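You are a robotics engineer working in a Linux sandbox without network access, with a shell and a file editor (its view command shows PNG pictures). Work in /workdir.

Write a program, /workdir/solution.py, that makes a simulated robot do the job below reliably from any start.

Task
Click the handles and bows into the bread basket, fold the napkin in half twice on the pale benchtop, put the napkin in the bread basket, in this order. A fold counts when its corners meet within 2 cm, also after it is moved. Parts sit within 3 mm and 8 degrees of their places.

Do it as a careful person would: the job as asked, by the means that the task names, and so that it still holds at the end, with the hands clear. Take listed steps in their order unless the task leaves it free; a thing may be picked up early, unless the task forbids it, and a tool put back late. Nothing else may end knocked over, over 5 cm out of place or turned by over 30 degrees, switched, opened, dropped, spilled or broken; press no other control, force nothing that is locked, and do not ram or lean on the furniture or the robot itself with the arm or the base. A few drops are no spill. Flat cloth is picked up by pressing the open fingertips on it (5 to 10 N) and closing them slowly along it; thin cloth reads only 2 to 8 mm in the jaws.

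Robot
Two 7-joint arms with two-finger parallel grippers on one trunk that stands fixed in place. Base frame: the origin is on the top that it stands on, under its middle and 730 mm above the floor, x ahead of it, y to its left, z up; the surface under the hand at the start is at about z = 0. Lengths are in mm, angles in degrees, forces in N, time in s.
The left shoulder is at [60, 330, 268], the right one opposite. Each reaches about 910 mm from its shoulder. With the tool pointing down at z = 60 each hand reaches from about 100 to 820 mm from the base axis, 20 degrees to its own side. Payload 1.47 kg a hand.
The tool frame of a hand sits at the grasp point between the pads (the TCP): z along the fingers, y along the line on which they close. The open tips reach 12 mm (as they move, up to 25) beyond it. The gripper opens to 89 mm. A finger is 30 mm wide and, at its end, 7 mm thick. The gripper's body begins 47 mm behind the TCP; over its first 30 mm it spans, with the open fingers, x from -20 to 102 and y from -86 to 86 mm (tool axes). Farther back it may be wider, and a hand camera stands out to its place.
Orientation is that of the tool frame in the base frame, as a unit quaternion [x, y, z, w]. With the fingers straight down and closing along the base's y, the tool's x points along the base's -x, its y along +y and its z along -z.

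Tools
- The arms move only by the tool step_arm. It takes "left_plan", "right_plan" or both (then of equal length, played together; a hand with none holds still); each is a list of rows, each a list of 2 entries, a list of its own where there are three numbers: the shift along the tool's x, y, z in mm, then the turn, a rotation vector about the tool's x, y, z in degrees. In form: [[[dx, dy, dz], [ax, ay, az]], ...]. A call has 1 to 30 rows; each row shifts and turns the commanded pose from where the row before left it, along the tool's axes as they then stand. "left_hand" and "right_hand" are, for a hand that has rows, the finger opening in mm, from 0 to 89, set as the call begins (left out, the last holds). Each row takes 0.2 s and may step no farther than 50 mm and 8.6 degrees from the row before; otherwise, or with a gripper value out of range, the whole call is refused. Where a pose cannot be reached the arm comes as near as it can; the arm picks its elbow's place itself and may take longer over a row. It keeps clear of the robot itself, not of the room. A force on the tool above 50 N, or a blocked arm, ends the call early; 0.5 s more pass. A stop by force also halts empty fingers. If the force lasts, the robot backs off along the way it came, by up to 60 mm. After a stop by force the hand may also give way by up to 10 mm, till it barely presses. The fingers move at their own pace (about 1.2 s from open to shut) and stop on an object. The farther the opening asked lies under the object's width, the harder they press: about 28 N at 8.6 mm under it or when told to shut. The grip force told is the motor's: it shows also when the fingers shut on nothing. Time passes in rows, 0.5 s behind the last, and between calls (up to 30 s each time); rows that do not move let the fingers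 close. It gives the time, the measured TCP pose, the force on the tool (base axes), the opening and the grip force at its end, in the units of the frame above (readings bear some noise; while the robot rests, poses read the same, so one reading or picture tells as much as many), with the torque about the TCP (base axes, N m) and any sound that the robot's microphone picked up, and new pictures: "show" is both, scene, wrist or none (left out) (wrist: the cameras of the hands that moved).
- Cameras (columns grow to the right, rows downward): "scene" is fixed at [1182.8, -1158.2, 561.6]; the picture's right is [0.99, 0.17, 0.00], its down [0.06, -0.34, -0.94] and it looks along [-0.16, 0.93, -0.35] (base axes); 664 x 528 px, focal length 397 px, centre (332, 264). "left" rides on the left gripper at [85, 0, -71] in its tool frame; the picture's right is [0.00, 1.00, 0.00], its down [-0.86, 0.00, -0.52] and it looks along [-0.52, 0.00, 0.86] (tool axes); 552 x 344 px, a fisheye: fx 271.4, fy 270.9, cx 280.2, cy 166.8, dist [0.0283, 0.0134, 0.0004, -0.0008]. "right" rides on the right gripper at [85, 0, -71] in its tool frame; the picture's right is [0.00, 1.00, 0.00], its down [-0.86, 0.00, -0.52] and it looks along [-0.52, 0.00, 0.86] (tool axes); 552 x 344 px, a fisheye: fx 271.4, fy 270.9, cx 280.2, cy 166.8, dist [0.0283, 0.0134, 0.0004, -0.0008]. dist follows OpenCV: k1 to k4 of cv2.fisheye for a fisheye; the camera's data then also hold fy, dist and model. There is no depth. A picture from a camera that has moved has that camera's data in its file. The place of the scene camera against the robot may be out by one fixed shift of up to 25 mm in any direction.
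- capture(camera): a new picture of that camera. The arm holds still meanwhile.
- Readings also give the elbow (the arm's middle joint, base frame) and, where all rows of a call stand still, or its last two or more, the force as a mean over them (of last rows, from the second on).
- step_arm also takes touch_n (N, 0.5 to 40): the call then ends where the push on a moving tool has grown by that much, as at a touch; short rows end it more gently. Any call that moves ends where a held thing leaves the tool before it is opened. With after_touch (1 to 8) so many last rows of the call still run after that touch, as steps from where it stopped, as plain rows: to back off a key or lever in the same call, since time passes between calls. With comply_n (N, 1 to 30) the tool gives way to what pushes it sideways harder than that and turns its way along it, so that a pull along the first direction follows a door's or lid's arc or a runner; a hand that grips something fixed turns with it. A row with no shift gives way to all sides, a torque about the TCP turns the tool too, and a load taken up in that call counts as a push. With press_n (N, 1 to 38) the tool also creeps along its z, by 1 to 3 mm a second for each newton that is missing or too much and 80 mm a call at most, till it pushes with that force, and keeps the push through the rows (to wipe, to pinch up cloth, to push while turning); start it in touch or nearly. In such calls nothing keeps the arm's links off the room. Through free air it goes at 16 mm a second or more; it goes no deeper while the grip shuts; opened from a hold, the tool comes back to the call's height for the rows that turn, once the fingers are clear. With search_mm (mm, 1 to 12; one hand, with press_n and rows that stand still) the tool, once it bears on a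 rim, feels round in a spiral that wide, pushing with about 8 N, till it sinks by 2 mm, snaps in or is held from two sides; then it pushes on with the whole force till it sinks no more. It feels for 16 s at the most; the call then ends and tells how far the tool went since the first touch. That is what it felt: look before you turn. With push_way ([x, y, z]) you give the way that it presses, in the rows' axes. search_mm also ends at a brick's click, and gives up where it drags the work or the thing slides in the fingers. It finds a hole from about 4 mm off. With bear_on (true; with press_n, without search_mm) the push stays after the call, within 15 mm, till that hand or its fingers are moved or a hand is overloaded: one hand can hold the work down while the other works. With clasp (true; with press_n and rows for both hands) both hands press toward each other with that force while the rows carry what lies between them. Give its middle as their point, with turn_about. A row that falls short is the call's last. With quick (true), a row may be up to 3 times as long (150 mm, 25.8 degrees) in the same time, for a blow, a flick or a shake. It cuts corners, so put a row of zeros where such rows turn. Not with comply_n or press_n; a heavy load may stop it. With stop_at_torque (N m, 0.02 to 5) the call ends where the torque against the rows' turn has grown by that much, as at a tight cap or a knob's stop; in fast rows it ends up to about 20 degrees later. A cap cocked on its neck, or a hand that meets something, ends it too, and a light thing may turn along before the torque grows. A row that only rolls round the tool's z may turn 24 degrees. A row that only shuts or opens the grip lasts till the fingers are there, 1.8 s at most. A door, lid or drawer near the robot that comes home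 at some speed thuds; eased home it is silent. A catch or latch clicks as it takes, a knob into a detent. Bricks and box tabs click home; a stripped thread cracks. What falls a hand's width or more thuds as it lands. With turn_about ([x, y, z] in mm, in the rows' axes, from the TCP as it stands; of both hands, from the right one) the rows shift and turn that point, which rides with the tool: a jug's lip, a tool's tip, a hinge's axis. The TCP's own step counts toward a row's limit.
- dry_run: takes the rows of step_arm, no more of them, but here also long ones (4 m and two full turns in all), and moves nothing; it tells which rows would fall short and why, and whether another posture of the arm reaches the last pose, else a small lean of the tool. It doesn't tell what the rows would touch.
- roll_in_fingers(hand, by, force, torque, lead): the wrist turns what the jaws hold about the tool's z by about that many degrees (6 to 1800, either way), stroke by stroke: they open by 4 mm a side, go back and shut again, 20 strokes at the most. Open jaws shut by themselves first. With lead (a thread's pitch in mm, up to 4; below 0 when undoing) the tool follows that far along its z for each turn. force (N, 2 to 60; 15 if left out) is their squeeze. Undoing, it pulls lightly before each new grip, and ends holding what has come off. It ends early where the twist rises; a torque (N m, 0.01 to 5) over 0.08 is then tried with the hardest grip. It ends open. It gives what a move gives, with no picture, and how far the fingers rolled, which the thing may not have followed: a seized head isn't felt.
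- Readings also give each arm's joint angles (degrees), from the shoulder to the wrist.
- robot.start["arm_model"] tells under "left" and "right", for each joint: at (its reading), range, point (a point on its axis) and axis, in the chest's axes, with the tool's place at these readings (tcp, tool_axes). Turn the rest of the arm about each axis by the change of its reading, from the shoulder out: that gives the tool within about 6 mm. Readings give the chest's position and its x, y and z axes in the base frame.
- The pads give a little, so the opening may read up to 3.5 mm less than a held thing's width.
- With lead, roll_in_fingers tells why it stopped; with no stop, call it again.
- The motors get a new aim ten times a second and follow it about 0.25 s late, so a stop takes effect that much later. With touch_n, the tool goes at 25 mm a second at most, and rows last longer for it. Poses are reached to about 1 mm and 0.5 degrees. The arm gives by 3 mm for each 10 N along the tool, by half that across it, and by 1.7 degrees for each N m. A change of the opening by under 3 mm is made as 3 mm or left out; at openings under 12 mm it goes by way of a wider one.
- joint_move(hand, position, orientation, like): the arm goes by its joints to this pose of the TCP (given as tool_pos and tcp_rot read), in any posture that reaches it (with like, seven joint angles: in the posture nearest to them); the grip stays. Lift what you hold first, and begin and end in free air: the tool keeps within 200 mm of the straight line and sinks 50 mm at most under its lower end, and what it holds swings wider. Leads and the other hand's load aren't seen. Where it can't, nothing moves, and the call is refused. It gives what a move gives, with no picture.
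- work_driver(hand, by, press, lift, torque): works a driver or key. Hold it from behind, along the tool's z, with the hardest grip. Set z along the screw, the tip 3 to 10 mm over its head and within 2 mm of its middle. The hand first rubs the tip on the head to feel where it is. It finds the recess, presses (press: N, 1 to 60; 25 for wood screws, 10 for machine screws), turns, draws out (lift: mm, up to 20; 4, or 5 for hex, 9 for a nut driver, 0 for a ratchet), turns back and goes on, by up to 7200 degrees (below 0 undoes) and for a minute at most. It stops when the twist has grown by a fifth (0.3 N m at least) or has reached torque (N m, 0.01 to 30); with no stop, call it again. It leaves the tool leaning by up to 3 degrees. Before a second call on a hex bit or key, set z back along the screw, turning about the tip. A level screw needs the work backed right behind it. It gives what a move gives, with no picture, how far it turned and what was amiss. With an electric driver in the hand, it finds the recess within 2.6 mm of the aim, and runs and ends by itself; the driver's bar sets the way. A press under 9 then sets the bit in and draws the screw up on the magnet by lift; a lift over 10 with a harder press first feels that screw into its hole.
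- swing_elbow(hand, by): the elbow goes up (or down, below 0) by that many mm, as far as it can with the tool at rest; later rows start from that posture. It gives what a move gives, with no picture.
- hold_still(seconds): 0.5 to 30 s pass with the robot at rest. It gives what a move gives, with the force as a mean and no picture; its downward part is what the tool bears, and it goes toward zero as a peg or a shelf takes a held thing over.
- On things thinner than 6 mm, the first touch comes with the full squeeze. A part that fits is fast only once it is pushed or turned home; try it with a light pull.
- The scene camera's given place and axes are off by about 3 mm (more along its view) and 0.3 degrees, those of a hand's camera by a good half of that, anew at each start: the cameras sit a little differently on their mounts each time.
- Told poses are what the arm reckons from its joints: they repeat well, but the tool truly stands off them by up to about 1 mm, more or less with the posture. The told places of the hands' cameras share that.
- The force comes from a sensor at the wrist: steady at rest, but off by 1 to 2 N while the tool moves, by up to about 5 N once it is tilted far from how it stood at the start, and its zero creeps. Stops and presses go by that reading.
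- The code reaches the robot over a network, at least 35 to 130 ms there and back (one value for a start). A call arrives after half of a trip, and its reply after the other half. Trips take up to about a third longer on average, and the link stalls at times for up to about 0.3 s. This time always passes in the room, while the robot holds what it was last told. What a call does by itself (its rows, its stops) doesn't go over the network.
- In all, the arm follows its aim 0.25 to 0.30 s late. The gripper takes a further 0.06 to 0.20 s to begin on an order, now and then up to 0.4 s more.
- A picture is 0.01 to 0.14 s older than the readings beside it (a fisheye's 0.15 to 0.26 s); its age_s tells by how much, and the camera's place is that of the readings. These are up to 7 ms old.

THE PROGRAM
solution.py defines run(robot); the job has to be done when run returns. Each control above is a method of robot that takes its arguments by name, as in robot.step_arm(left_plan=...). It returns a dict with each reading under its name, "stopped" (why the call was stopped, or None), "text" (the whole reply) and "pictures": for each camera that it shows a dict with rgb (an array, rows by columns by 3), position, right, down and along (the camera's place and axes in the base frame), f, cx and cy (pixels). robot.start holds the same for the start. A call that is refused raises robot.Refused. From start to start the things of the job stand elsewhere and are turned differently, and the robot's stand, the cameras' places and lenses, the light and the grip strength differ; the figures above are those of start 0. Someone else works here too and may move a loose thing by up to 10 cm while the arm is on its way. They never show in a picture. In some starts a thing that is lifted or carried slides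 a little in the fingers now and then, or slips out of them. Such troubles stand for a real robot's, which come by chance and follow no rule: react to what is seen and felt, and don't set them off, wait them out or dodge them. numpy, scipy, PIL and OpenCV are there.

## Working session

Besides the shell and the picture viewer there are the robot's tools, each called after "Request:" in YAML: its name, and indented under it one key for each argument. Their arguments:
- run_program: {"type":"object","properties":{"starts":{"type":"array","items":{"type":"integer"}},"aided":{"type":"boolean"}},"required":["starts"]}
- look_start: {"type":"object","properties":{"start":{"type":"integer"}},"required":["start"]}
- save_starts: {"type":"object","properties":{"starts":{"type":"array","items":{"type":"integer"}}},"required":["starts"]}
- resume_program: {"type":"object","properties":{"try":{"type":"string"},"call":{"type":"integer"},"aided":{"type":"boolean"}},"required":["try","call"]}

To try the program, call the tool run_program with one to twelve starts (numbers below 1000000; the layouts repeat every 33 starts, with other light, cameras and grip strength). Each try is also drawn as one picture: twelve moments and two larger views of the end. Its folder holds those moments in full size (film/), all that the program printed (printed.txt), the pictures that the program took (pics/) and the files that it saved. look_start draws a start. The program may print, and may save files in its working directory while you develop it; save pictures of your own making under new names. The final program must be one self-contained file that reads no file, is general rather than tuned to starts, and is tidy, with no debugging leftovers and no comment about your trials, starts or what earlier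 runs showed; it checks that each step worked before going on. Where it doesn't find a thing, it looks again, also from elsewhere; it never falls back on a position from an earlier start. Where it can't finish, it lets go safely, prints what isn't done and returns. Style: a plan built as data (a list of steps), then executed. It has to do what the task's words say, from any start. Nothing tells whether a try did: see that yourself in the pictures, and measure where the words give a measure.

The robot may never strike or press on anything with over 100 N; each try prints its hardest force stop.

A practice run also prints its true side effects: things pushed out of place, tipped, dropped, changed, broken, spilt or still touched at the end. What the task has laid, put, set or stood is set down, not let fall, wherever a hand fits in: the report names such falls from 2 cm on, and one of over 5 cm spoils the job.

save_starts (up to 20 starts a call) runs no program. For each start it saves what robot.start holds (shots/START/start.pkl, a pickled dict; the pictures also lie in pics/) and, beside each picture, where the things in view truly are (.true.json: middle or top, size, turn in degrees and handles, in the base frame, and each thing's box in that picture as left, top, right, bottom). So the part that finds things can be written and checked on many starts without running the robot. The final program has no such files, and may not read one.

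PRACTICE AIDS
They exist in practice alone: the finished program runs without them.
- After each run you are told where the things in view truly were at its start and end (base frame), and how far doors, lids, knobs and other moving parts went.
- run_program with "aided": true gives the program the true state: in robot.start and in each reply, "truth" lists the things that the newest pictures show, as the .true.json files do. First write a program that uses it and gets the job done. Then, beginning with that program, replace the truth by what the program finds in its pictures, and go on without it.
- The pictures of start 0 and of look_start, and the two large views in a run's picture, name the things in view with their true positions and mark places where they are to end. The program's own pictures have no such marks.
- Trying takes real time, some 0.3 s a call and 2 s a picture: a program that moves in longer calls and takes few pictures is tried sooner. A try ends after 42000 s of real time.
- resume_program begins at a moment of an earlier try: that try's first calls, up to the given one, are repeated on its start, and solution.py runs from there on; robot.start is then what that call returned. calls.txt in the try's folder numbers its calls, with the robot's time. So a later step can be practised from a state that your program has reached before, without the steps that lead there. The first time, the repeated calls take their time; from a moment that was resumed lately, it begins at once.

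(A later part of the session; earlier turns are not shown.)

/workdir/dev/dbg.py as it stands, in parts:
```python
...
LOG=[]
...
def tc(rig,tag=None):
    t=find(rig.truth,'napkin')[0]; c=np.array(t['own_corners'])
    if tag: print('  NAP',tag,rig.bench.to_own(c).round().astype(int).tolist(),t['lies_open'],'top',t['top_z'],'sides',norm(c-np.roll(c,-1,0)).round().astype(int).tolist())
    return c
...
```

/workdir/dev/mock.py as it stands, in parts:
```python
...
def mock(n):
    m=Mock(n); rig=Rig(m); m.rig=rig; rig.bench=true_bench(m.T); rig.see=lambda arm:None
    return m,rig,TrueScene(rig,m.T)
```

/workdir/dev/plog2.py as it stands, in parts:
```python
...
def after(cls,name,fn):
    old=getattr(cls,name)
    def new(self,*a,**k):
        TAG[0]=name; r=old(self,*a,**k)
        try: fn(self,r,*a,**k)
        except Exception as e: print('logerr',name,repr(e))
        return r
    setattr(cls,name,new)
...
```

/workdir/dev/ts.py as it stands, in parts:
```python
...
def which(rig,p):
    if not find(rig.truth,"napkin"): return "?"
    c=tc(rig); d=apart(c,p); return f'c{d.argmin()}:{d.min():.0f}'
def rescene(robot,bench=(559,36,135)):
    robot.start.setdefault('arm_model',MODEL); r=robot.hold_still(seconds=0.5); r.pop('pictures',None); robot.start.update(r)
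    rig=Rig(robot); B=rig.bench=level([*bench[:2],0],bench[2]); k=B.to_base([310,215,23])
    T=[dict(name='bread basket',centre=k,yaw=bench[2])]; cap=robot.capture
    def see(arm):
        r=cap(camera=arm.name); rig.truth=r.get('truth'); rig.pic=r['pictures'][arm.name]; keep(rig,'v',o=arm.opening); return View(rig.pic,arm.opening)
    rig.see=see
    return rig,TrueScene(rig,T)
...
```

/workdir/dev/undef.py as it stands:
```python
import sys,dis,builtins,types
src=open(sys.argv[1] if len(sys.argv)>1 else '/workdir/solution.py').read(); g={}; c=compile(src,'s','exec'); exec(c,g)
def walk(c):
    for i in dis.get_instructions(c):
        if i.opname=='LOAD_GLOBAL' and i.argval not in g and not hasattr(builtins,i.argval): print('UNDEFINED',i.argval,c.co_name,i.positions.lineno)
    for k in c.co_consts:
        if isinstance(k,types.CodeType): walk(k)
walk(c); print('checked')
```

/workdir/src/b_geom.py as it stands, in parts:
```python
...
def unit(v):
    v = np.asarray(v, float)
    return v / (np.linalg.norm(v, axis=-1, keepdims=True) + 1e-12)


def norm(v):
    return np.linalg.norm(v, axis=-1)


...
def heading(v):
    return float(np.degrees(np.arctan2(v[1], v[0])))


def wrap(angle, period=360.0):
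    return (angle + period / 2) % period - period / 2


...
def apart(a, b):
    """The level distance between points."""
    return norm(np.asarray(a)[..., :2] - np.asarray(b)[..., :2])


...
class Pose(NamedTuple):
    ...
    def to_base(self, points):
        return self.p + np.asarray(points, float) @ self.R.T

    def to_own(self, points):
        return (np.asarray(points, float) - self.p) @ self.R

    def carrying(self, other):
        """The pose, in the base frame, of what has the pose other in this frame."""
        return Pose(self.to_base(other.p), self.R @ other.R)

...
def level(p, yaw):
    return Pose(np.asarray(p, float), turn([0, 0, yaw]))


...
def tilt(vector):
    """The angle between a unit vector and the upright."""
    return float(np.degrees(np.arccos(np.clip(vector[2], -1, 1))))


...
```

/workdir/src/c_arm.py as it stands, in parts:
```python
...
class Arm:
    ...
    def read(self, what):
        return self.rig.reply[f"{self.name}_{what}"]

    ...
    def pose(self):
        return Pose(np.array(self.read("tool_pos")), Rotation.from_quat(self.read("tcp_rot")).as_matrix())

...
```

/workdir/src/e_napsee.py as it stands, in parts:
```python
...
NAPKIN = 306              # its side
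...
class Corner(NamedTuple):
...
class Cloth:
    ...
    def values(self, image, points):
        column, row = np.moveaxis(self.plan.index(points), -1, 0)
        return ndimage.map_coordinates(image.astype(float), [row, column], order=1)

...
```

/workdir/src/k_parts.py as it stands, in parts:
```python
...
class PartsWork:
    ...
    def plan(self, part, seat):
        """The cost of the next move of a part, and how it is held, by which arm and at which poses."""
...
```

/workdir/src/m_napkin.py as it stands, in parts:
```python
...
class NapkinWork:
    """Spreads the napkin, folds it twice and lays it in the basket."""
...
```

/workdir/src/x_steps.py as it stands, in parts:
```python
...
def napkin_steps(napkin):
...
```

```bash
cd /workdir && cat src/d_view.py src/e_napsee.py src/x_steps.py
```

```text
# ---------------------------------------------------------------- pictures

CAMERA = Pose(np.array([85, 0, -71]), np.array([[0, -0.857, -0.515], [1, 0, 0], [0, -0.515, 0.857]]))      # in the tool frame


class View:
    """A hand camera's picture with its place."""

    def __init__(self, picture, opening, mount=level([0, 0, 0], 0)):
        self.rgb = picture["rgb"].astype(np.float32)
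        self.eye = Pose(np.array(picture["position"], float),
                        np.transpose([picture["right"], picture["down"], picture["along"]])).carrying(mount)
        self.focal = np.array([picture["f"], picture.get("fy", picture["f"])])
        self.centre = np.array([picture["cx"], picture["cy"]])
        self.dist = picture["dist"]
        self.tones = np.dstack([log_ratio(self.rgb, 1, 2), np.log(self.rgb.mean(-1) + 6)])      # warmth and brightness
        self.free = np.ones(self.rgb.shape[:2], np.float32)      # where the hand itself isn't in the way
        half, tip, tool = opening / 2, tip_depth(opening), self.eye.carrying(CAMERA.inverse())
        finger = [(x, y, z) for x in (-16, 16) for y, z in ((half, tip), (half + 8, tip), (half, -40), (half + 20, -25))]
        knuckle = [(x, y, z) for x in (-22, 22) for y, z in ((half, -28), (half + 20, -30), (0, -50), (52 + opening / 3, -58), (0, -70))]
        for part, side in itertools.product((finger, knuckle), (1, -1)):
            self.hide(tool.to_base(np.multiply(part, [1, side, 1])))

    def hide(self, points):
        """Leaves out the part of the picture that some points span."""
        hull = cv2.convexHull(self.pixels(points).astype(np.int32))
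        cv2.polylines(cv2.fillPoly(self.free, [hull], 0), [hull], True, 0, 10)

    def spread(self, angle):
        return 1 + sum(k * angle ** (2 * i + 2) for i, k in enumerate(self.dist))

    def pixels(self, points):
        own = self.eye.to_own(points)
        off = norm(own[..., :2]) + 1e-9
        angle = np.arctan2(off, own[..., 2])
        return self.centre + self.focal * own[..., :2] * (angle * self.spread(angle) / off)[..., None]

    def rays(self, pixels):
        flat = (np.asarray(pixels, float) - self.centre) / self.focal
        off = angle = norm(flat) + 1e-9
        for _ in range(6):
            angle = off / self.spread(angle)
        own = np.concatenate([flat * (np.sin(angle) / off)[..., None], np.cos(angle)[..., None]], -1)
        return own @ self.eye.R.T

    def on_level(self, pixels, z):
        rays = self.rays(pixels)
        return self.eye.p + rays * ((z - self.eye.p[2]) / np.minimum(rays[..., 2:], -1e-3))

    def sample(self, points, image=None):
        """The picture's values at a grid of points; zero outside it."""
        at = self.pixels(points).astype(np.float32)
        return cv2.remap(self.rgb if image is None else image, at[..., 0], at[..., 1], cv2.INTER_LINEAR)


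class Plan:
    """A level grid of points, for redrawing views as seen from straight above."""

    def __init__(self, frame, size, cell):
        self.frame, self.cell = frame, cell
        self.half = np.array(size) / 2
        x, y = np.meshgrid(*(np.arange(-h, h + cell / 2, cell) for h in self.half))
        self.points = frame.to_base(np.dstack([x, y, 0 * x]))

    def place(self, column_row):
        flat = np.asarray(column_row, float) * self.cell - self.half
        return self.frame.to_base(np.concatenate([flat, 0 * flat[..., :1]], -1))

    def index(self, points):
        return (self.frame.to_own(points)[..., :2] + self.half) / self.cell

    def disc(self, radius):
        size = 2 * round(radius / self.cell) + 1
        return cv2.getStructuringElement(cv2.MORPH_ELLIPSE, (size, size))

    def grow(self, mask, radius):
        change = cv2.dilate if radius > 0 else cv2.erode
        return change(mask.astype(np.uint8), self.disc(abs(radius))) > 0

    def draw(self, views):
        """Each point's colour from the view that is nearest to it, and where any view shows it."""
        rgb, best = np.zeros(self.points.shape, np.float32), np.full(self.points.shape[:2], np.inf)
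        for view in views:
            far = np.where(view.sample(self.points, view.free) > 0.99, norm(self.points - view.eye.p), np.inf)
            rgb[far < best] = view.sample(self.points)[far < best]
            best = np.minimum(best, far)
        return rgb, np.isfinite(best)


def log_ratio(rgb, over, under):
    return np.log((rgb[..., over] + 6) / (rgb[..., under] + 6))


def blur(image, sigma):
    return cv2.GaussianBlur(np.asarray(image, np.float32), (0, 0), sigma)


def largest(mask):
    labels, count = ndimage.label(mask)
    return labels == 1 + np.argmax(np.bincount(labels.ravel(), minlength=2)[1:]) if count else mask


# ---------------------------------------------------------------- seeing the napkin

NAPKIN = 306              # its side
CHECKS = 32               # of its gingham, along a side
CHECK = NAPKIN / CHECKS


class Corner(NamedTuple):
    p: np.ndarray
    inward: float         # heading of the line that halves it
    parity: int           # neighbouring corners differ in it
    score: float


class Cloth:
    """The napkin's outline and corners, as some views show them."""

    def __init__(self, views, frame, size=(620, 620), cell=1.5):
        self.plan = plan = Plan(frame.lifted_to(2), size, cell)
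        rgb, self.seen = plan.draw(views)
        blue = blur(log_ratio(rgb, 2, 0), 0.7)
        dots = np.where(plan.grow(self.seen, -4), blur(blue, 2.5 / cell) - blur(blue, 7 / cell), 0)
        lit = rgb.sum(-1) > 0.22 * np.median(rgb.sum(-1)[self.seen])
        dots = lit & (dots > 0.07) & (blue > np.median(blue[self.seen]) + 0.05) & (log_ratio(rgb, 2, 1) > -0.05)
        dots &= ~plan.grow(log_ratio(rgb, 0, 1) > np.median(log_ratio(rgb, 0, 1)[self.seen]) + 0.3, 7)
        core = largest(plan.grow(plan.grow(plan.grow(dots, 14), -26), 12))
        if core.sum() * cell ** 2 < 6000:
            raise Setback("the napkin is not in view")
        ring = plan.grow(core, 45) & ~plan.grow(core, 20) & self.seen & lit
        bench, dark = np.median(blue[ring]), np.percentile(blue[core], 88)
        self.tone = np.where(self.seen & lit & plan.grow(core, 25), (blue - bench) / (dark - bench), 0).clip(0, 1.1)
        pale = np.percentile(self.tone[plan.grow(core, -5)], 12)
        mask = largest(plan.grow(plan.grow((self.tone > max(0.55 * pale, 0.07)) | core, -3), 3))
        self.mask = ndimage.binary_fill_holes(plan.grow(plan.grow(mask, 8), -8))
        contour = max(cv2.findContours(self.mask.astype(np.uint8), cv2.RETR_EXTERNAL, cv2.CHAIN_APPROX_NONE)[0], key=len)
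        self.outline = plan.place(contour[:, 0])
        self.area = self.mask.sum() * cell ** 2
        self.middle = plan.points[self.mask].mean(0)
        self.whole = self.seen[plan.grow(self.mask, 8)].all() and not self.mask[[0, -1]].any() and not self.mask[:, [0, -1]].any()

    def values(self, image, points):
        column, row = np.moveaxis(self.plan.index(points), -1, 0)
        return ndimage.map_coordinates(image.astype(float), [row, column], order=1)

    def count_checks(self, start, end):
        """Points along the weave, and a count that goes up by one with each check and is whole on the lines between them."""
        along = np.arange(apart(start, end))
        band = level(start, heading(end - start)).to_base(np.dstack(np.broadcast_arrays(along[:, None], np.arange(-9, 10), 0)))
        tone = self.values(self.tone, band).mean(1)[5:-5]
        wave = (tone - ndimage.gaussian_filter1d(tone, CHECK)) * np.exp(-1j * np.pi * along[5:-5] / CHECK)
        phase = np.unwrap(np.angle(ndimage.gaussian_filter1d(wave, CHECK, mode="constant")))
        return band[:, 9], along / CHECK + np.pad(phase[7:-7], 12, mode="edge") / np.pi + 0.5

    def centre_line_end(self, corner, neighbour):
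        """The point of the centre line, by the count of the checks, near the side that leaves a hem at this corner."""
        along = unit(neighbour.p - corner.p)
        depth = np.cross(UP, along) * np.sign(np.cross(along, way(corner.inward))[2])
        rim = self.outline[apart(self.outline, corner.p + NAPKIN / 2 * depth).argmin()]
        start = corner.p + 22 * along
        points, count = self.count_checks(start, start + 190 * unit(at_height(rim - corner.p, 0)))
        return points[np.abs(count - round(count[0]) - CHECKS / 2).argmin()]

    def halfway(self, point, yaw):
        """The point on the line between checks that halves the napkin along a heading through a point."""
        line = point + np.outer(range(-200, 200), way(yaw))
        points, count = self.count_checks(*line[self.values(self.mask, line) > 0.5][[0, -1]])
        return points[np.abs(count - round(count[[0, -1]].mean())).argmin()]

    def tips(self):
        """The points of the outline that jut out."""
        reach = apart(self.outline, self.middle)
        return self.outline[reach == ndimage.maximum_filter1d(reach, 60, mode="wrap")]

    def rectangle(self, yaw):
        """The pose and size of the tightest rectangle round the napkin, with its x axis near a heading."""
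        def extent(angle):
            own = level([0, 0, 0], angle).to_own(self.outline)[:, :2]
            return np.percentile(own, 4, 0), np.percentile(own, 96, 0)

        angle = min(yaw + np.arange(-45, 45, 0.5), key=lambda angle: np.subtract(*extent(angle)).prod())
        low, high = extent(angle)
        return level(turn([0, 0, angle]) @ at_height((low + high) / 2, 0), angle), high - low

    def pinch_near(self, point):
        """A pinch near a point of the rim, with its ridge along the weave; where there is room, well clear of all hems."""
        for depth in (40, 22):
            inner = self.plan.points[self.plan.grow(self.mask, -depth)]
            if len(inner):
                p = inner[apart(inner, point).argmin()]
                if apart(p, point) < 1.7 * depth:
                    break
        down, across = np.gradient(blur(self.tone, 1))
        near = apart(self.plan.points, p) < 22
        weave = np.degrees(np.angle(((across + 1j * down)[near] ** 4).sum())) / 4 + heading(self.plan.frame.R[:, 0])
        rim = heading(self.outline[apart(self.outline, p).argmin()] - p) + 90
        return Pinch(at_height(p, 0), rim + wrap(weave - rim, 90))

    def corners(self):
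        """The places where the outline and the checks look like a corner of the napkin, best first."""
        plan, reach = self.plan, round(30 / self.plan.cell)
        image = (np.sqrt(self.tone) * 0.5 + self.mask * 0.25 + self.tone * 0.25).astype(np.float32)
        x, y = np.meshgrid(*[np.arange(-reach, reach + 1) * plan.cell] * 2)
        best, kind = np.zeros(image.shape, np.float32), np.zeros(image.shape + (2,), int)
        padded = np.pad(image, reach)
        for angle, phases in itertools.product(range(0, 360, 8), itertools.product((0, 1), (0, 1))):
            sides = [x * way(angle + a)[0] + y * way(angle + a)[1] for a in (-45, 45)]
            a, b = ((side // CHECK + phase + 1) % 2 for side, phase in zip(sides, phases))
            model = blur((0.5 + 0.1 * (a + b) + 0.3 * a * b) * (sides[0] > 0) * (sides[1] > 0), 1.6 / plan.cell)
            weight = np.exp(-(np.hypot(sides[0] - 6, sides[1] - 6) / 21) ** 4).astype(np.float32)
            weight /= weight.sum()
            model = model - (model * weight).sum()
            if phases == (0, 0):
                mean = cv2.matchTemplate(padded, weight, cv2.TM_CCORR)
                spread = np.sqrt(np.maximum(cv2.matchTemplate(padded ** 2, weight, cv2.TM_CCORR) - mean ** 2, 0.01))
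            match = cv2.matchTemplate(padded, model * weight, cv2.TM_CCORR) / spread / np.sqrt((model ** 2 * weight).sum())
            kind[match > best] = angle, sum(phases) % 2
            best = np.maximum(best, match)
        best[~plan.grow(plan.grow(self.seen, -10) & self.mask, 8)] = 0
        peaks = np.argwhere((best == ndimage.maximum_filter(best, 2 * reach + 1)) & (best > 0.7))
        found = [Corner(plan.points[r, c], heading(plan.frame.R[:, 0]) + kind[r, c, 0], kind[r, c, 1], best[r, c]) for r, c in peaks]
        return sorted(found, key=lambda corner: -corner.score)


def meeting(eyes, points):
    """The point nearest to the lines from some eyes through some points, and how far it misses them."""
    across = [np.eye(3) - np.outer(ray, ray) for ray in unit(np.array(points) - eyes)]
    p = np.linalg.solve(sum(across), sum(A @ eye for A, eye in zip(across, eyes)))
    return p, max(norm(A @ (p - eye)) for A, eye in zip(across, eyes))


def cloth_height(views, p):
    """How high the cloth lies at a place: there its checks agree best between the views."""
    patch = Plan(level(at_height(p, 0), 0), (28, 28), 1).points

    def likeness(z):
        images = [log_ratio(view.sample(patch + z * UP), 2, 0).ravel() for view in views
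                  if view.sample(patch + z * UP, view.free).min() > 0.9]
        matches = [unit(a - a.mean()) @ unit(b - b.mean()) for a, b in itertools.combinations(images, 2)]
        return np.mean(matches or [-1])

    return max(range(-4, 40), key=likeness)


def agreeing(views, frame, size=(620, 620)):
    """The corners that two or more views show at the same place; the cleanest and flattest first."""
    sightings, found = [], []
    for view in views:
        with contextlib.suppress(Setback):
            sightings += [(corner, view.eye.p) for corner in Cloth([view], frame, size).corners()]
    for first, _ in sorted(sightings, key=lambda sighting: -sighting[0].score):
        same = [(corner, eye) for corner, eye in sightings if corner.parity == first.parity
                and abs(wrap(corner.inward - first.inward)) < 20 and apart(corner.p, first.p) < 18]
        if len(same) > 1 and all(apart(first.p, corner.p) > 25 for corner in found):
            corners, eyes = zip(*same)
            p, miss = meeting(np.array(eyes), [corner.p for corner in corners])
            inward = first.inward + np.mean([wrap(corner.inward - first.inward) for corner in corners])
            score = np.mean([corner.score for corner in corners]) - 0.004 * max(0, p[2] - 5)
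            if miss < 4 and score > 0.9:
                bulk = cloth_height(views, p + 40 * way(inward))
                found.append(Corner(at_height(p, 0), inward, first.parity, score - 0.003 * max(0, bulk - 9)))
    return sorted(found, key=lambda corner: -corner.score)


# ---------------------------------------------------------------- the plan

class Step(NamedTuple):
    goal: str
    work: Callable        # does the step
    check: Callable       # looks at the result and raises Setback if it isn't right
    recover: Callable     # frees the hands after a setback
    back: int = 0         # how many steps to go back after a setback
    tries: int = 4


def parts_steps(parts):
    return [Step(f"click in the {seat.name}", functools.partial(parts.click_in, seat),
                 functools.partial(parts.check_clicked, seat), parts.recover, tries=16) for seat in SEATS]


def napkin_steps(napkin):
    yaw, half = napkin.scene.yaw, NAPKIN / 2
    return [
        Step("spread the napkin", napkin.spread, napkin.check_spread, napkin.put_down, tries=6),
        Step("fold the napkin in half", napkin.fold_once, lambda: napkin.check_shape(NAPKIN, half, yaw), napkin.put_down, 1),
        Step("fold it in half again", napkin.fold_again, lambda: napkin.check_shape(half, half, yaw), napkin.put_down, 2),
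        Step("lay it in the basket", napkin.put_in_basket, napkin.check_in_basket, napkin.put_down, 3),
    ]


def execute(rig, plan):
    """Works through the steps; gives those that remain undone."""
    index, setbacks = 0, [0] * len(plan)
    while index < len(plan):
        step = plan[index]
        rig.begin_try(again=setbacks[index] > 0)
        try:
            step.work()
            step.check()
            print(f"done: {step.goal}")
            index += 1
        except Setback as setback:
            print(f"setback ({step.goal}): {setback}")
            with contextlib.suppress(Setback):
                step.recover()
            setbacks[index] += 1
            if setbacks[index] >= step.tries:
                break
            index -= step.back
    return plan[index:]
```

```bash
cd /workdir && cat src/h_scene.py; cat mk.sh; cat dev/ts.py dev/nlog.py dev/g4.py dev/dbg.py; cat dev/mock.py
```

```text
# ---------------------------------------------------------------- the scene

class Grip(NamedTuple):
    """A way to hold a part, in the part's frame."""
    point: tuple          # where the fingers take it
    turns: list           # that take x to a line on which they may close, with their costs
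    most_roll: int        # how far the hand may be rolled about that line against the pegs
    width: float          # the jaws read up to a quarter less
    opening: float        # with which they come and go
    face: np.ndarray      # points round the grip on which a pad may bear
    holds: list           # where the point may lie on the pads: off their middle and back from their tips
    under: float = np.inf      # the height that the fingertips have to stay under


class Kind(NamedTuple):
    name: str
    grips: list           # the best first
    shape: np.ndarray     # points on its outside
    rests: dict           # the tilts at which it may be let go on the bench, with their costs
    pegs: list            # where they begin
    doubt: tuple          # how far they may be off when it is held: along the rim and across it

    @property
    def box(self):
        return Box(level((self.shape.max(0) + self.shape.min(0)) / 2, 0), np.ptp(self.shape, axis=0) / 2)


FIRM = 4      # the cost of a grip that just bears setting a part in
STALK = np.outer((-4, -2, 0, 2, 4), UP)
BY_TOP = Grip((0, 0, 48.5), [(turn([angle, 0, 0]) @ turn([0, 0, 90]), abs(angle) / 10) for angle in (0, 20, -20)], 40,
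              11, 34, np.zeros((1, 3)), [(0, 14)])
BY_FOOT = Grip((40, 0, 12), [(np.eye(3), 0)], 120, 14, 30, STALK, [(0, 6), (10.5, 3.7), (-10.5, 3.7), (0, 3)])
BY_ROPE = Grip((0, 0, 48.5), [(turn([0, 90, 0]), FIRM)], 180, 11, 40, np.zeros((1, 3)), [(0, 10), (0, 5), (0, 2)])
BY_SIDES = Grip((0, 0, 0), [(turn([0, 0, 90]), 0)], 40, 18, 50, STALK, [(0, 9)])
BY_LOOPS = Grip((0, 0, 0), [(np.eye(3), 0)], 180, BOW_LENGTH, 58, np.array([(0, y, z) for y in range(-9, 10, 2) for z in (-3, -1, 1, 3)]),
                list(itertools.product((0, 6, -6, 11, -11, 15, -15), (8, 6.5, 5, 3.5, 2, 0, -2))))
BY_STEM = Grip((0, 0, -8), [(turn([0, 0, angle]), FIRM) for angle in range(0, 180, 30)], 180, 12, 24, STALK,
               list(itertools.product((0, 12, -12), (8, 5, 2, 0))), under=-4.5)
HANDLE = Kind("handle", [BY_TOP, BY_FOOT, BY_ROPE], ARCH, {HANDLE_REST: 0}, [(-40, 0, 0), (40, 0, 0)], (6, 3.5))
TWINE_BOW = Kind("bow", [BY_LOOPS, BY_STEM], BOW, {66: 0, 78: 0, 90: 1, 100: 10, 180: 30}, [(0, 0, -12)], (3, 5))
PEG_LENGTH = 11


class Seat:
    def __init__(self, name, kind, place):
        self.name, self.kind, self.place = name, kind, place      # place: of its part, in the basket's frame


SEATS = [Seat(f"{name} handle", HANDLE, level([x, 0, RIM_Z], 90)) for name, x in (("left", RIM), ("right", -RIM))] + [
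    Seat(f"{name} bow", TWINE_BOW, level([x, RIM, RIM_Z + 12], 0)) for name, x in (("left", 70), ("middle", 0), ("right", -70))]
RACK = [level([x, 0, 22], 90) for x in (-60, -110)]      # the handles on the board
BOARD_BOXES = [Box(level([0, 0, 4], 0), (130, 60, 4)), Box(level([50, 0, 11], 0), (57, 47, 11)), Box(level([-85, 0, 11], 0), (37, 52, 11))]
BASKET_BOXES = [Box(level([0, 0, 0], 0), (125, 125, 4))] + [
    Box(level(RIM * way(yaw) + RIM_Z / 2 * UP, yaw), (7.5, 125, RIM_Z / 2)) for yaw in (0, 90, 180, 270)]
LOOKOUTS = [(u, depth, 0) for depth in (200, 450) for u in (-340, 340, 0)]      # from these all of the bench is seen
CLOSE_UP = ((-70, -25), (70, -25), (0, 45))                                       # the camera's shifts for a look in depth
SWEEP = ((-70, -55), (70, -55), (70, 55), (-70, 55))


class Scene:
    """Finds things and keeps where they were last seen."""

    def __init__(self, rig):
        self.rig = rig
        self.board = self.basket = self.napkin_at = self.heap = None
        self.rack, self.racked = list(RACK), list(RACK)      # where on the board handles may stand, and where they do
        self.bows, self.filled = [], []                      # the loose bows, and the seats with a part

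    @property
    def yaw(self):
        return heading(self.rig.bench.R[:, 0])

    @property
    def area(self):
        """The frame, on the bench's front edge, of the free part beside the basket."""
        bench = self.rig.bench
        basket, board = bench.to_own([self.basket.p, self.board.p])[:, 0]
        return bench.shifted((basket + 310 * np.sign(board - basket)) * bench.R[:, 0])

    def basket_gap(self, points):
        return np.abs(self.basket.to_own(points)[..., :2]).max(-1) - 125

    def mark(self, without=None):
        """Tells the rig what stands on the bench, but for the part at a pose."""
        groups = [(self.board, BOARD_BOXES), (self.basket, BASKET_BOXES)] + [(bow, [TWINE_BOW.box]) for bow in self.bows]
        groups += [(self.board.carrying(place), [HANDLE.box]) for place in self.racked]
        groups += [(self.basket.carrying(seat.place), [seat.kind.box]) for seat in self.filled]
        self.rig.boxes = [Box(frame.carrying(box.pose), box.half) for frame, boxes in groups for box in boxes
                          if without is None or len(boxes) > 1 or norm(frame.p - without.p) > 10]
        self.rig.boxes += [self.heap] if self.heap else []

    def forget_heap(self):
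        self.heap = None
        self.mark()

    def places(self, *first):
        """Where to look for a thing: at these places, then all over the bench."""
        return [at_height(p, 0) for p in first] + list(self.rig.bench.to_base(LOOKOUTS))

    def find_bench(self):
        """Finds the bench's front edge and its ends; if need be, the hands turn their cameras."""
        rig = self.rig
        views = [View(rig.robot.start["pictures"][arm.name], arm.opening) for arm in rig.arms]
        for lean in (-25, 50, 0):
            bench, score = locate(views, BENCH_EDGES, level([450, 0, 0], 90), (1900, 1300), np.arange(-60, 61, 2))
            if score > 0.1:
                rig.bench = bench
                return
            rig.glide_all({arm: [turned(arm.pose, [0, lean, 0])] for arm in rig.arms})
            views += [rig.see(arm) for arm in rig.arms]
        raise Setback("the bench's edge is not in view")

    def survey(self):
        """Finds the bench and what is on it, and how the cameras sit on the hands."""
        self.find_bench()
        views, middle = [], self.rig.bench.carrying(level([0, 300, 0], 0))
        for row in np.reshape(self.places(), (2, -1, 3)):
            for place in row:
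                with contextlib.suppress(Setback):
                    views += self.rig.look(place, 400)
            self.board, board = locate(views, BOARD_EDGES, middle, (1200, 640), np.arange(0, 360, 4))
            self.basket, basket = locate(views, BASKET_EDGES, middle, (1200, 640), np.arange(-45, 45, 3))
            if min(board, basket) > 0.35:
                break
        self.napkin_at = middle.p
        with contextlib.suppress(Setback):
            pose, size = Cloth(views, middle, (1200, 640), 2).rectangle(self.yaw)
            self.napkin_at, self.heap = pose.p, Box(pose, (*size / 2, 40))
        self.mark()
        self.find_board()
        views = self.find_basket()
        self.basket = max((turned(self.basket, [0, 0, yaw]) for yaw in (0, 90, 180, 270)),
                          key=lambda pose: sum(dark_spot(views, p)[1] for p in pose.to_base(HOLES)))
        self.mark()
        for arm in sorted(self.rig.arms, key=lambda arm: arm.parked):
            views = []
            for yaw, distance in ((0, 240), (120, 330), (240, 280)):
                with contextlib.suppress(Setback):
                    views += self.rig.look(at_height(self.basket.p, RIM_Z), distance, arms=[arm], yaws=range(yaw, yaw + 90, 30))
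            arm.mount = true_mount(views, self.basket)

    def find(self, name, edges, last, turns, distance, **how):
        """The pose of a thing and a view from right above it."""
        places = self.places(last.p)
        while places and len(places) < 12:
            place = places.pop(0)
            with contextlib.suppress(Setback):
                views = self.rig.look(place, distance, **how)
                pose, score = locate(views, edges, Pose(place, last.R), (700, 700), turns)
                if score > 0.35 and apart(pose.p, place) < 50:
                    return pose, views
                places[:0] = [pose.p] if score > 0.35 else []
            distance = 340
        raise Setback(f"the {name} is nowhere to be seen")

    def find_board(self, **how):
        self.board, views = self.find("handle board", BOARD_EDGES, self.board, np.arange(0, 360, 4), 270, **how)
        self.mark()
        return views

    def find_basket(self, **how):
        self.basket, views = self.find("basket", BASKET_EDGES, self.basket, np.arange(-45, 45, 3), 330, shifts=((0, -40), (0, 60)), **how)
        self.mark()
        return views

    def find_seat(self, seat, arm, yaw):
        """Finds the basket and then, from close by, where exactly a seat's holes are."""
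        self.find_basket(arms=[arm])
        holes = self.basket.to_base(seat.place.to_base(seat.kind.pegs))
        with contextlib.suppress(Setback):
            views = self.rig.look(holes.mean(0), 210, arms=[arm], yaws=yaw + np.array([0, -30, 30, -60, 60]))
            spots, depths = zip(*(dark_spot(views, p) for p in holes))
            if min(depths) > DARK:
                self.basket = self.basket.shifted(np.mean(spots - holes, 0))

    def find_racked(self, **how):
        """Finds the board; a handle stands in its rack where no hole is seen empty. Of holes out of view nothing new is known."""
        views = self.find_board(**how)
        depths = [max(dark_spot(views, p)[1] for p in self.board.carrying(place).to_base(HANDLE.pegs)) for place in self.rack]
        self.racked = [place for place, depth in zip(self.rack, depths)
                       if depth < 0.4 and (depth > 0 or any(place is known for known in self.racked))]
        self.mark()

    def fallen_handle_near(self, place, distance, reach, least):
        views = self.rig.look(place, distance, SWEEP if distance > 250 else CLOSE_UP)
        for view, seat in itertools.product(views, self.filled):
            view.hide(self.basket.carrying(seat.place).to_base(seat.kind.shape))
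        guesses = [locate([view], ARCH_EDGES, level(place, 0), (2 * reach, 2 * reach), np.arange(0, 360, 10))[0] for view in views]
        handle, score = max((handle_at(views, guess) for guess in guesses), key=lambda found: found[1])
        if score < least:
            raise Setback("no handle lies there")
        return handle

    def find_fallen_handle(self, *first):
        """It is plain to see on the bench and in the basket, but faint on the board's wood."""
        plain = [(place, 280, 0.4) for place in self.places(*first, self.board.p, self.basket.p)]
        for place, reach, least in plain + [(self.board.p, 140, 0.2)]:
            with contextlib.suppress(Setback):
                handle = self.fallen_handle_near(place, 310, reach, least)
                return self.fallen_handle_near(at_height(handle.p, 0), 230, 80, least)
        raise Setback("the fallen handle is nowhere to be seen")

    def look_at_bows(self, place, distance):
        """Brings the loose bows round a place up to date; gives the bows, loose or not, that are close to it."""
        views = self.rig.look(place, distance, SWEEP if distance > 250 else CLOSE_UP)
        seen = [bow for bow in bows_in(views) if apart(bow.p, place) < 0.7 * distance]
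        seated = [self.basket.to_base(seat.place.p) for seat in self.filled]
        self.bows = [bow for bow in self.bows if apart(bow.p, place) > 0.25 * distance and all(apart(bow.p, new.p) > 20 for new in seen)]
        self.bows += [bow for bow in seen if all(norm(bow.p - p) > 30 for p in seated)]
        self.mark()
        return [bow for bow in seen if apart(bow.p, place) < 60]

    def find_bows(self, *first):
        """Looks round till it knows of a loose bow."""
        for place in self.places(*first, self.board.to_base([60, 0, 0]), self.basket.p):
            if not self.bows:
                with contextlib.suppress(Setback):
                    self.look_at_bows(place, 320)
        if not self.bows:
            raise Setback("no loose bow is to be seen")


#!/bin/bash
cd /workdir; cat src/[a-y]_*.py "$@" > solution.py; python3 -m py_compile solution.py
python3 dev/undef.py
class TrueScene:
    def __init__(self,rig,T,handles=False):
        self.rig=rig; self.basket=true_basket(T) if any('centre' in t for t in find(T,'bread basket')) else rig.bench.carrying(level([310,215,0],0)); b=find(T,'handle board'); self.board=level(at_height(b[0]['centre'],0),b[0]['yaw']) if b else rig.bench.carrying(level([-320,160,0],0))
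        self.napkin_at=np.array(find(T,'napkin')[0]['centre'],float) if find(T,'napkin') else rig.bench.to_base([0,330,0]); self.yaw=heading(rig.bench.R[:,0]); self.area=rig.bench
        k=self.basket
        self.boxes=[Box(self.board.lifted_to(11),(130,60,11))]+[Box(k.carrying(level(turn([0,0,a])@[117.5,0,23],a)),(7.5,125,23)) for a in(0,90,180,270)]
        self.boxes+=[Box(k.carrying(level([x,0,73],0)),(7,47,28)) for x in(-117.5,117.5)]+[Box(k.carrying(level([0,117.5,54],0)),(95,11,9))]
        rig.boxes=self.boxes
    def forget_heap(self): pass
    def places(self,*f): return [at_height(p,0) for p in f]+list(self.rig.bench.to_base(LOOKOUTS))
    def basket_gap(self,p): return np.abs(self.basket.to_own(p)[...,:2]).max(-1)-125
def fullstart(robot):
    rig=Rig(robot); T=robot.start['truth']; rig.bench=true_bench(T); import sys; sys.stdout=open('log.txt','w',buffering=1)
    cap=robot.capture
    def see(arm):
        r=cap(camera=arm.name); rig.truth=r.get('truth'); rig.pic=r['pictures'][arm.name]; keep(rig,'v',o=arm.opening); return View(rig.pic,arm.opening)
    rig.see=see
    return rig,TrueScene(rig,T)
def which(rig,p):
    if not find(rig.truth,"napkin"): return "?"
    c=tc(rig); d=apart(c,p); return f'c{d.argmin()}:{d.min():.0f}'
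def rescene(robot,bench=(559,36,135)):
    robot.start.setdefault('arm_model',MODEL); r=robot.hold_still(seconds=0.5); r.pop('pictures',None); robot.start.update(r)
    rig=Rig(robot); B=rig.bench=level([*bench[:2],0],bench[2]); k=B.to_base([310,215,23])
    T=[dict(name='bread basket',centre=k,yaw=bench[2])]; cap=robot.capture
    def see(arm):
        r=cap(camera=arm.name); rig.truth=r.get('truth'); rig.pic=r['pictures'][arm.name]; keep(rig,'v',o=arm.opening); return View(rig.pic,arm.opening)
    rig.see=see
    return rig,TrueScene(rig,T)
def c4(rig,tag,cam='right'):
    for c in (cam,'scene'):
        r=rig.robot.capture(camera=c); t=find(r['truth'],'napkin')
        if t: break
    c=rig.bench.to_own(np.array(t[0]['own_corners'])); d=norm(c[:,None]-c)
    print(f'  {tag:8s}',str(c.round().astype(int).tolist()).replace(' ',''),'max %.0f'%d.max(),[a.opening for a in rig.arms if not a.parked])
    return c
def gaps(c):
    d=norm(c[:,None]-c); return d[np.triu_indices(4,1)].round().astype(int).tolist()
def wrapm(obj,name,after=None,before=None):
    f=getattr(obj,name)
    def g(*a,**k):
        if before: before(*a,**k)
        r=f(*a,**k)
        if after: after(r,*a,**k)
        return r
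    setattr(obj,name,g)
def napkin_log(N):
    rig=N.rig; G=globals()
    def tru():
        try: c=tc(rig); return f"t{rig.reply['t']:.0f} "+str(rig.bench.to_own(c).round().astype(int).tolist()).replace(' ','')+' d'+str(gaps(c)).replace(' ','')
        except IndexError: return 'not in truth'
    wrapm(N,'look',lambda r,*a: print('  NAP',tru(),'area %.2f'%(N.cloth.area/NAPKIN**2),'rect',N.cloth.rectangle(N.scene.yaw)[1].round()))
    ag=G['agreeing']
    def lag(*a):
        cs=ag(*a); print('   seen',[(which(rig,c.p),round(float(c.score),3)) for c in cs]); return cs
    G['agreeing']=lag
    wrapm(N,'pinch',lambda r,a,p,w: print('   pinch',a.name[0],which(rig,p.p),rig.bench.to_own(p.p)[:2].round(),a.opening))
    wrapm(N,'let_go',None,lambda arms,o=34,rise=70,**k: rise==20 and print('   bad pinch',arms[0].opening))
    wrapm(N,'take_pair',lambda h,*k: print('   pair span %.0f'%h.span,list(h.facings.values()),[a.opening for a in rig.arms]))
@guarded
def run(robot):
    rig,scene=fullstart(robot); N=NapkinWork(scene); napkin_log(N); plan=napkin_steps(N)
    if execute([plan[0]._replace(tries=2)]): return
    for s in plan[1:]:
        print('STEP',s.goal,rig.reply['t']); s.work()
        try: s.check()
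        except Setback as e: print('  check:',e)
# ---- dev helpers
import pickle, time
np.set_printoptions(precision=1,suppress=True,linewidth=170)
def extra(l):
    return [x[:200] for x in l['text'].split('\n') if not x.startswith(('left_','right_','t:','chest')) and 'joints allow' not in x and 'stops so far' not in x]
def say(arm,tag=''):
    l=arm.rig.reply
    print(tag,arm.name[0],'t',l['t'],'p',arm.pose.p,'F',arm.force,'o',arm.opening,'g',arm.read('gripper_force'),extra(l) or '')
def true_bench(truth):
    t=[t for t in truth if t['name']=='pale benchtop'][0]
    f=level(t['top'],t['yaw']); return level(f.to_base([0,-400,0]),t['yaw'])
def find(truth,name): return [t for t in truth if t['name']==name]
def true_basket(truth):
    t=[t for t in truth if t['name']=='bread basket' and 'centre' in t][0]
    return level(at_height(t['centre'],0),t['yaw'])
def nap(rig,cam='scene',tag='',quiet=False):
    for c in [cam,'scene','right','left']:
        T=rig.robot.capture(camera=c)['truth']; t=find(T,'napkin')
        if t: break
    t=t[0]; c=np.array(t['own_corners'])
    if not quiet: print('  NAP',tag,rig.bench.to_own(c).round().astype(int).tolist(),'open',t['lies_open'],'top',t['top_z'],'sides',norm(c-np.roll(c,-1,0)).round().astype(int).tolist())
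    return c
def lookdown(rig,target,h=430,arms=None,alone=True):
    best=None
    for arm in arms or rig.arms:
        for y in range(0,360,30):
            R=pointing(y,-31); c=np.array([target[0],target[1],h])+way(y)*h*0.25
            P=Pose(c-R@[85,0,-71],R); s=arm.strain(P)
            if best is None or s<best[0]: best=(s,arm,P)
    rig.travel(best[1],best[2],alone=alone); return best[1]
MODEL={'left': {'at': [27.25, 6.54, 11.41, 88.71, -1.3, 84.89, -141.3], 'range': [[-175.0, 175.0], [-116.0, 118.0], [-175.0, 175.0], [-3.0, 181.0], [-175.0, 175.0], [-95.0, 178.0], [-175.0, 175.0]], 'point': [[60.0, 330.0, 0.0], [60.0, 330.0, 0.0], [89.7, 314.7, 291.1], [130.4, 282.1, 285.3], [403.1, 65.8, 331.9], [403.1, 65.8, 331.9], [462.4, 18.3, 234.9]], 'axis': [[0.0, 0.0, -1.0], [0.4579, 0.889, 0.0], [-0.1012, 0.0521, -0.9935], [0.6235, 0.7815, -0.0225], [-0.7773, 0.6227, 0.0892], [0.6252, 0.7804, 0.0], [0.0001, -0.0001, 1.0]], 'slides': [False, False, False, False, False, False, False], 'tcp': [462.4, 18.3, 85.1], 'tool_axes': [[-1.0, 0.0, 0.0001], [0.0, 1.0, 0.0001], [-0.0001, 0.0001, -1.0]]}, 'right': {'at': [-62.59, -25.86, 42.03, 118.72, 17.11, 81.45, 153.72], 'range': [[-175.0, 175.0], [-116.0, 118.0], [-175.0, 175.0], [-3.0, 181.0], [-175.0, 175.0], [-95.0, 178.0], [-175.0, 175.0]], 'point': [[60.0, -330.0, 0.0], [60.0, -330.0, 0.0], [1.2, -216.5, 263.7], [48.5, -231.5, 280.7], [372.5, -365.2, 303.2], [372.5, -365.2, 303.2], [440.7, -398.8, 206.2]], 'axis': [[0.0, 0.0, 1.0], [0.8878, 0.4603, 0.0], [-0.2008, 0.3873, 0.8998], [0.3821, 0.8767, -0.2921], [0.8876, -0.4362, -0.1482], [0.4409, 0.8975, -0.0011], [0.0, -0.0012, -1.0]], 'slides': [False, False, False, False, False, False, False], 'tcp': [440.7, -399.0, 56.4], 'tool_axes': [[-1.0, -0.0021, 0.0], [-0.0021, 1.0,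 -0.0012], [0.0, -0.0012, -1.0]]}}
def resumed(robot,bench=None):
    robot.start.setdefault('arm_model',MODEL)
    if 'left_tool_pos' not in robot.start:
        r=robot.hold_still(seconds=0.5); r.pop('pictures',None); robot.start.update(r)
    rig=Rig(robot)
    T=sum([robot.capture(camera=c)['truth'] for c in ('scene','left','right')],[]) if bench is None else None
    rig.bench=true_bench(T) if bench is None else level(level(bench[:2]+[0],bench[2]).to_base([0,-400,0]),bench[2])
    return rig
LOG=[]
def hook(rig):
    cap=rig.robot.capture
    def see(arm):
        r=cap(camera=arm.name); rig.truth=r.get('truth'); rig.pic=r['pictures'][arm.name]; return View(rig.pic)
    rig.see=see
def keep(rig,tag,**kw):
    LOG.append(dict(tag=tag,pic=rig.pic,truth=rig.truth,t=rig.reply['t'],bench=tuple(rig.bench),**kw)); pickle.dump(LOG,open('log.pkl','wb'))
def tc(rig,tag=None):
    t=find(rig.truth,'napkin')[0]; c=np.array(t['own_corners'])
    if tag: print('  NAP',tag,rig.bench.to_own(c).round().astype(int).tolist(),t['lies_open'],'top',t['top_z'],'sides',norm(c-np.roll(c,-1,0)).round().astype(int).tolist())
    return c
_call=Rig.call; QUIET=False
def _loud(self,control,**a):
    r=_call(self,control,**a)
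    if r['stopped'] and not (a.get('touch_n') and 'as was asked' in str(r['stopped'])) and 'it sank and bears' not in str(r['stopped']) and not (QUIET and 'left the tool' in r['stopped']): print('   !!',control,r['t'],r['stopped'][:150])
    return r
Rig.call=_loud
def guarded(fn):
    def run(robot):
        try: fn(robot)
        except Exception as e:
            import traceback; print('EXC',repr(e)[:200],[(f.name,f.lineno) for f in traceback.extract_tb(e.__traceback__)[1:]])
    return run
def cs(rig,tag,cam='left'):
    for c in (cam,'scene'):
        r=rig.robot.capture(camera=c); t=find(r['truth'],'napkin')
        if t: break
    c=rig.bench.to_own(np.array(t[0]['own_corners']))
    print(f'  {tag:8s}',str(c.round().astype(int).tolist()).replace(' ',''),'tips',[str(rig.bench.to_own(a.pose.to_base([0,0,25])).round().astype(int).tolist()).replace(' ','')+f'o{a.opening}' for a in rig.arms if not a.parked])
    return c
exec(open('/workdir/dev/off.py').read()); exec(open('/workdir/dev/dbg.py').read()); exec(open('/workdir/dev/ts.py').read())
import json,copy
class Mock:
    class Refused(Exception): pass
    def __init__(self,n):
        self.start=pickle.load(open(f'/workdir/shots/{n}/start.pkl','rb'))
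        self.T=[];
        for f in sorted(glob.glob(f'/workdir/shots/{n}/**/*.true.json',recursive=True)):
            for t in json.load(open(f))['things']:
                if not any(t['name']==o['name'] and t.get('centre',t.get('top'))==o.get('centre',o.get('top')) for o in self.T): self.T.append(t)
        self.s={k:v for k,v in self.start.items() if k!='pictures'}; self.rig=None; self.grip=2.0; self.calls=0
    def setq(self,arm,q):
        P=arm.chain(q)[0]; self.s[arm.name+'_joint angles']=np.degrees(q).tolist()
    def setp(self,arm,P):
        self.s[arm.name+'_tool_pos']=P.p.tolist(); self.s[arm.name+'_tcp_rot']=Rotation.from_matrix(P.R).as_quat().tolist()
    def out(self): self.s['stopped']=None; self.s['text']=''; self.calls+=1; return dict(self.s)
    def step_arm(self,**a):
        if a.get('touch_n') and 'left_plan' in a and 'right_plan' in a:
            n=max(0,int((283-apart(*[x.pose.p for x in self.rig.arms]))/10)); a={**a,'left_plan':a['left_plan'][:min(n,2)],'right_plan':a['right_plan'][:min(n,2)]}
        for arm in self.rig.arms:
            P=arm.pose; q=arm.joints
            for sh,sp in a.get(arm.name+'_plan',[]):
                P=Pose(P.to_base(sh),P.R@turn(sp)); q2=arm.solve(P,q)
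                if q2 is None: print('   MOCK unreachable',arm.name,self.rig.bench.to_own(P.p).round())
                else: q=q2
            self.setp(arm,P); self.setq(arm,q)
            if arm.name+'_hand' in a: self.s[arm.name+'_opening']=max(a[arm.name+'_hand'],self.grip)
        self.s['t']+=0.5+0.2*max(len(a.get(n+'_plan',[])) for n in('left','right'))
        return self.out()
    def joint_move(self,hand,position,orientation,like):
        arm=[a for a in self.rig.arms if a.name==hand][0]
        self.setp(arm,Pose(np.array(position),Rotation.from_quat(orientation).as_matrix())); self.setq(arm,np.radians(like)); self.s['t']+=2.5; return self.out()
    def dry_run(self,**a): return {'text':''}
    def hold_still(self,**a): return self.out()
def mock(n):
    m=Mock(n); rig=Rig(m); m.rig=rig; rig.bench=true_bench(m.T); rig.see=lambda arm:None
    return m,rig,TrueScene(rig,m.T)
```

```bash
cd /workdir && cat dev/off.py | head -30; cat > dev/mocknap.py <<'EOF'
import sys,time
exec(open('/workdir/dev/mock.py').read())
class Fake:
    def __init__(s,pose,size): s.pose,s.size=pose,np.array(size,float)
    def rectangle(s,yaw):
        k=round(wrap(yaw-heading(s.pose.R[:,0]))/90); return level(s.pose.p,heading(s.pose.R[:,0])+90*k),(s.size[::-1] if k%2 else s.size)
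    def halfway(s,p,yaw): q=s.pose.to_own(p); return s.pose.to_base([0,q[1],0])
    def centre_line_end(s,a,b): return a.p+22*unit(b.p-a.p)+153*s.pose.R[:,1]
def stage(name,f,m):
    t=time.process_time(); t0=m.s['t']
    try: f(); r='ok'
    except Setback as e: r='SETBACK '+str(e)
    print(f'  {name:8s} {r} cpu {time.process_time()-t:.1f} sim {m.s["t"]-t0:.0f}',end='')
for n in map(int,sys.argv[1:]):
    m,rig,scene=mock(n); B=rig.bench; N=NapkinWork(scene); print('layout',n)
    sq=B.carrying(level([0,160,0],0)); N.cloth=Fake(sq,(306,306))
    cs=[Corner(sq.to_base([x,-153,0]),0,0,1) for x in(153,-153)]
    N.hem=tuple(cs); 
    stage('fold1',N.fold_once,m); print()
    N.cloth=Fake(B.carrying(level([0,115,0],0)),(316,160))
    wa=N.ways_across
    def lw(mid,span):
        for c,(p,l) in wa(mid,span):
            N.last=(round(c,1),B.to_own(l.p)[:2].round(),round(wrap(heading(l.R[:,0])-scene.yaw)),[B.to_own(x[2].p)[:2].round() for x in p.values()],[round(tilt(-x[-1].R[:,2])) for x in p.values()]); yield c,(p,l)
    N.ways_across=lw; N.last=None
    stage('fold2',N.fold_again,m); print(N.last)
    N.cloth=Fake(level(scene.napkin_at,N.nose),(160,160))
    stage('basket',N.put_in_basket,m); print([a.name for a in rig.arms if not a.parked],B.to_own(N.cloth.pose.p).round())
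EOF
python3 dev/mocknap.py 0 2 4 14 17 18 20
```

```text
import pickle,glob,sys,os
exec(''.join(open(f'/workdir/src/{f}').read() for f in sorted(os.listdir('/workdir/src')) if f[0]<'y' and f.endswith('.py')))
sys.path.insert(0,'/workdir'); from mont import mont
np.set_printoptions(precision=1,suppress=True,linewidth=170)
def pairs_of(run):
    L=[l for l in pickle.load(open(run+'/log.pkl','rb')) if l['tag']=='v']
    return list(zip(L[::3],L[1::3],L[2::3]))
def truec(l):
    t=[x for x in l['truth'] if x['name']=='napkin']
    return np.array(t[0]['own_corners']) if t else None
def ortho(ls,size=(440,440),cell=1.35,at=(0,190)):
    B=Pose(*ls[0]['bench']); P=Plan(B.carrying(level([*at,2],180)),size,cell)
    im=P.draw([View(l['pic'],l.get('o',89)) for l in ls])[0].astype(np.uint8)[::-1,::-1][::-1,:,::-1][:,:].copy()
    im=P.draw([View(l['pic'],l.get('o',89)) for l in ls])[0].astype(np.uint8)[...,::-1].copy()
    c=truec(ls[-1])
    if c is not None:
        for i,k in enumerate(P.index(c).astype(int)): cv2.circle(im,tuple(k),5,[(0,0,255),(0,200,0),(255,0,255),(0,255,255)][i],1)
    return im[:,::-1].copy()
layout 0
  fold1    ok cpu 0.2 sim 37
  fold2    ok cpu 1.2 sim 38(np.float64(7.7), array([ 45., 115.]), -155, [array([-0., 46.]), array([ -0., 183.])], [20, 20])
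  basket   ok cpu 0.1 sim 30['right'] [ 9. 98.  0.]
layout 2
  fold1    ok cpu 0.2 sim 37
  fold2    ok cpu 1.0 sim 38(np.float64(7.7), array([ 45., 115.]), -155, [array([-0., 46.]), array([ -0., 183.])], [20, 20])
  basket   ok cpu 0.1 sim 30['right'] [ 9. 98.  0.]
layout 4
  fold1    ok cpu 0.2 sim 37
  fold2    ok cpu 0.9 sim 37(np.float64(6.5), array([ -0., 115.]), -180, [array([ -0., 184.]), array([-0., 46.])], [0, 0])
  basket   ok cpu 0.1 sim 31['right'] [-40. 115.   0.]
layout 14
  fold1    ok cpu 0.4 sim 37
  fold2    ok cpu 1.3 sim 37(np.float64(8.6), array([ 45., 115.]), -180, [array([ -0., 184.]), array([-0., 46.])], [0, 0])
  basket   ok cpu 0.1 sim 30['right'] [  5. 115.   0.]
layout 17
  fold1    ok cpu 0.2 sim 37
  fold2    ok cpu 1.7 sim 37(np.float64(7.9), array([-45., 115.]), 0, [array([-0., 46.]), array([ -0., 184.])], [0, 0])
  basket   ok cpu 0.1 sim 29['left'] [ -5. 115.   0.]
layout 18
  fold1    ok cpu 0.2 sim 37
  fold2    ok cpu 1.0 sim 37(np.float64(6.9), array([ -0., 115.]), -180, [array([ -0., 184.]), array([-0., 46.])], [0, 0])
  basket   ok cpu 0.1 sim 31['right'] [-40. 115.   0.]
layout 20
  fold1    ok cpu 0.2 sim 37
  fold2    ok cpu 0.9 sim 37(np.float64(6.4), array([ -0., 115.]), -180, [array([ -0., 184.]), array([-0., 46.])], [0, 0])
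  basket   ok cpu 0.1 sim 31['right'] [-40. 115.   0.]
```

```bash
cd /workdir && cat > dev/nlog.py <<'EOF'
def gaps(c):
    d=norm(c[:,None]-c); return d[np.triu_indices(4,1)].round().astype(int).tolist()
def wrapm(obj,name,after=None,before=None):
    f=getattr(obj,name)
    def g(*a,**k):
        if before: before(*a,**k)
        r=f(*a,**k)
        if after: after(r,*a,**k)
        return r
    setattr(obj,name,g)
def ints(x): return str(np.round(x).astype(int).tolist()).replace(' ','')
def napkin_log(N):
    rig=N.rig; G=globals()
    def tru():
        try: c=tc(rig); return f"t{rig.reply['t']:.0f} n{len(LOG)} "+ints(rig.bench.to_own(c))+' d'+ints(gaps(c))
        except IndexError: return 'not in truth'
    wrapm(N,'look',lambda r,*a: print('  NAP',tru(),'area %.2f'%(N.cloth.area/NAPKIN**2),'rect',ints(N.cloth.rectangle(N.scene.yaw)[1])))
    ag=G['agreeing']
    def lag(*a):
        cs=ag(*a); print('   seen',[(which(rig,c.p),round(float(c.score),3)) for c in cs]); return cs
    G['agreeing']=lag
    wrapm(N,'gather',lambda r,g,w,to=0: print('   pinch',w,[(a.name[0],which(rig,p.p),ints(rig.bench.to_own(p.p)[:2]),a.opening) for a,p in g.items()]))
    wrapm(N,'take_pair',lambda h,*k,**kw: print('   pair span %.0f'%h.span,list(h.facings.values()),[a.opening for a in rig.arms]))
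    wrapm(N,'hang',lambda *k: print('   hung span %.0f'%apart(N.left.pose.p,N.right.pose.p),[a.opening for a in rig.arms],'t%.0f'%rig.reply['t']))
    wrapm(N,'draw_out',None,lambda *k: print('   draw out'))
    wrapm(N,'let_go',None,lambda arms,*k,**kw: print('   let go',[(a.name[0],a.opening,round(tilt(-a.pose.R[:,2]))) for a in arms]))
EOF
cat > dev/j3.py <<'EOF'
@guarded
def run(robot):
    rig,scene=rescene(robot,bench=(520,230,90)); N=NapkinWork(scene); napkin_log(N); plan=napkin_steps(N)
    scene.napkin_at=rig.bench.to_base([0,115,0])
    for i,s in enumerate(plan[1:]):
        print('STEP',s.goal,rig.reply['t'])
        if i: s.work()
        try: s.check()
        except Setback as e: print('  check:',e)
EOF
./mk.sh dev/dbg.py dev/ts.py dev/nlog.py dev/j3.py; tail -n 5 runs/057_start17/calls.txt; sed -n 110,120p runs/057_start17/calls.txt; ls runs | tail -5
```

```text
checked
161 295.8 s joint_move
162 296.8 s step_arm
163 296.9 s capture
164 298.5 s step_arm
165 298.6 s capture
110 202.3 s capture
111 203.9 s joint_move
112 204.9 s step_arm
113 205.0 s capture
114 206.8 s step_arm
115 206.9 s capture
116 211.5 s joint_move
117 211.6 s dry_run
118 213.2 s step_arm
119 215.8 s step_arm
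120 217.0 s step_arm
110_start17
111_start17
112_start17
113_start17
114_start17
```

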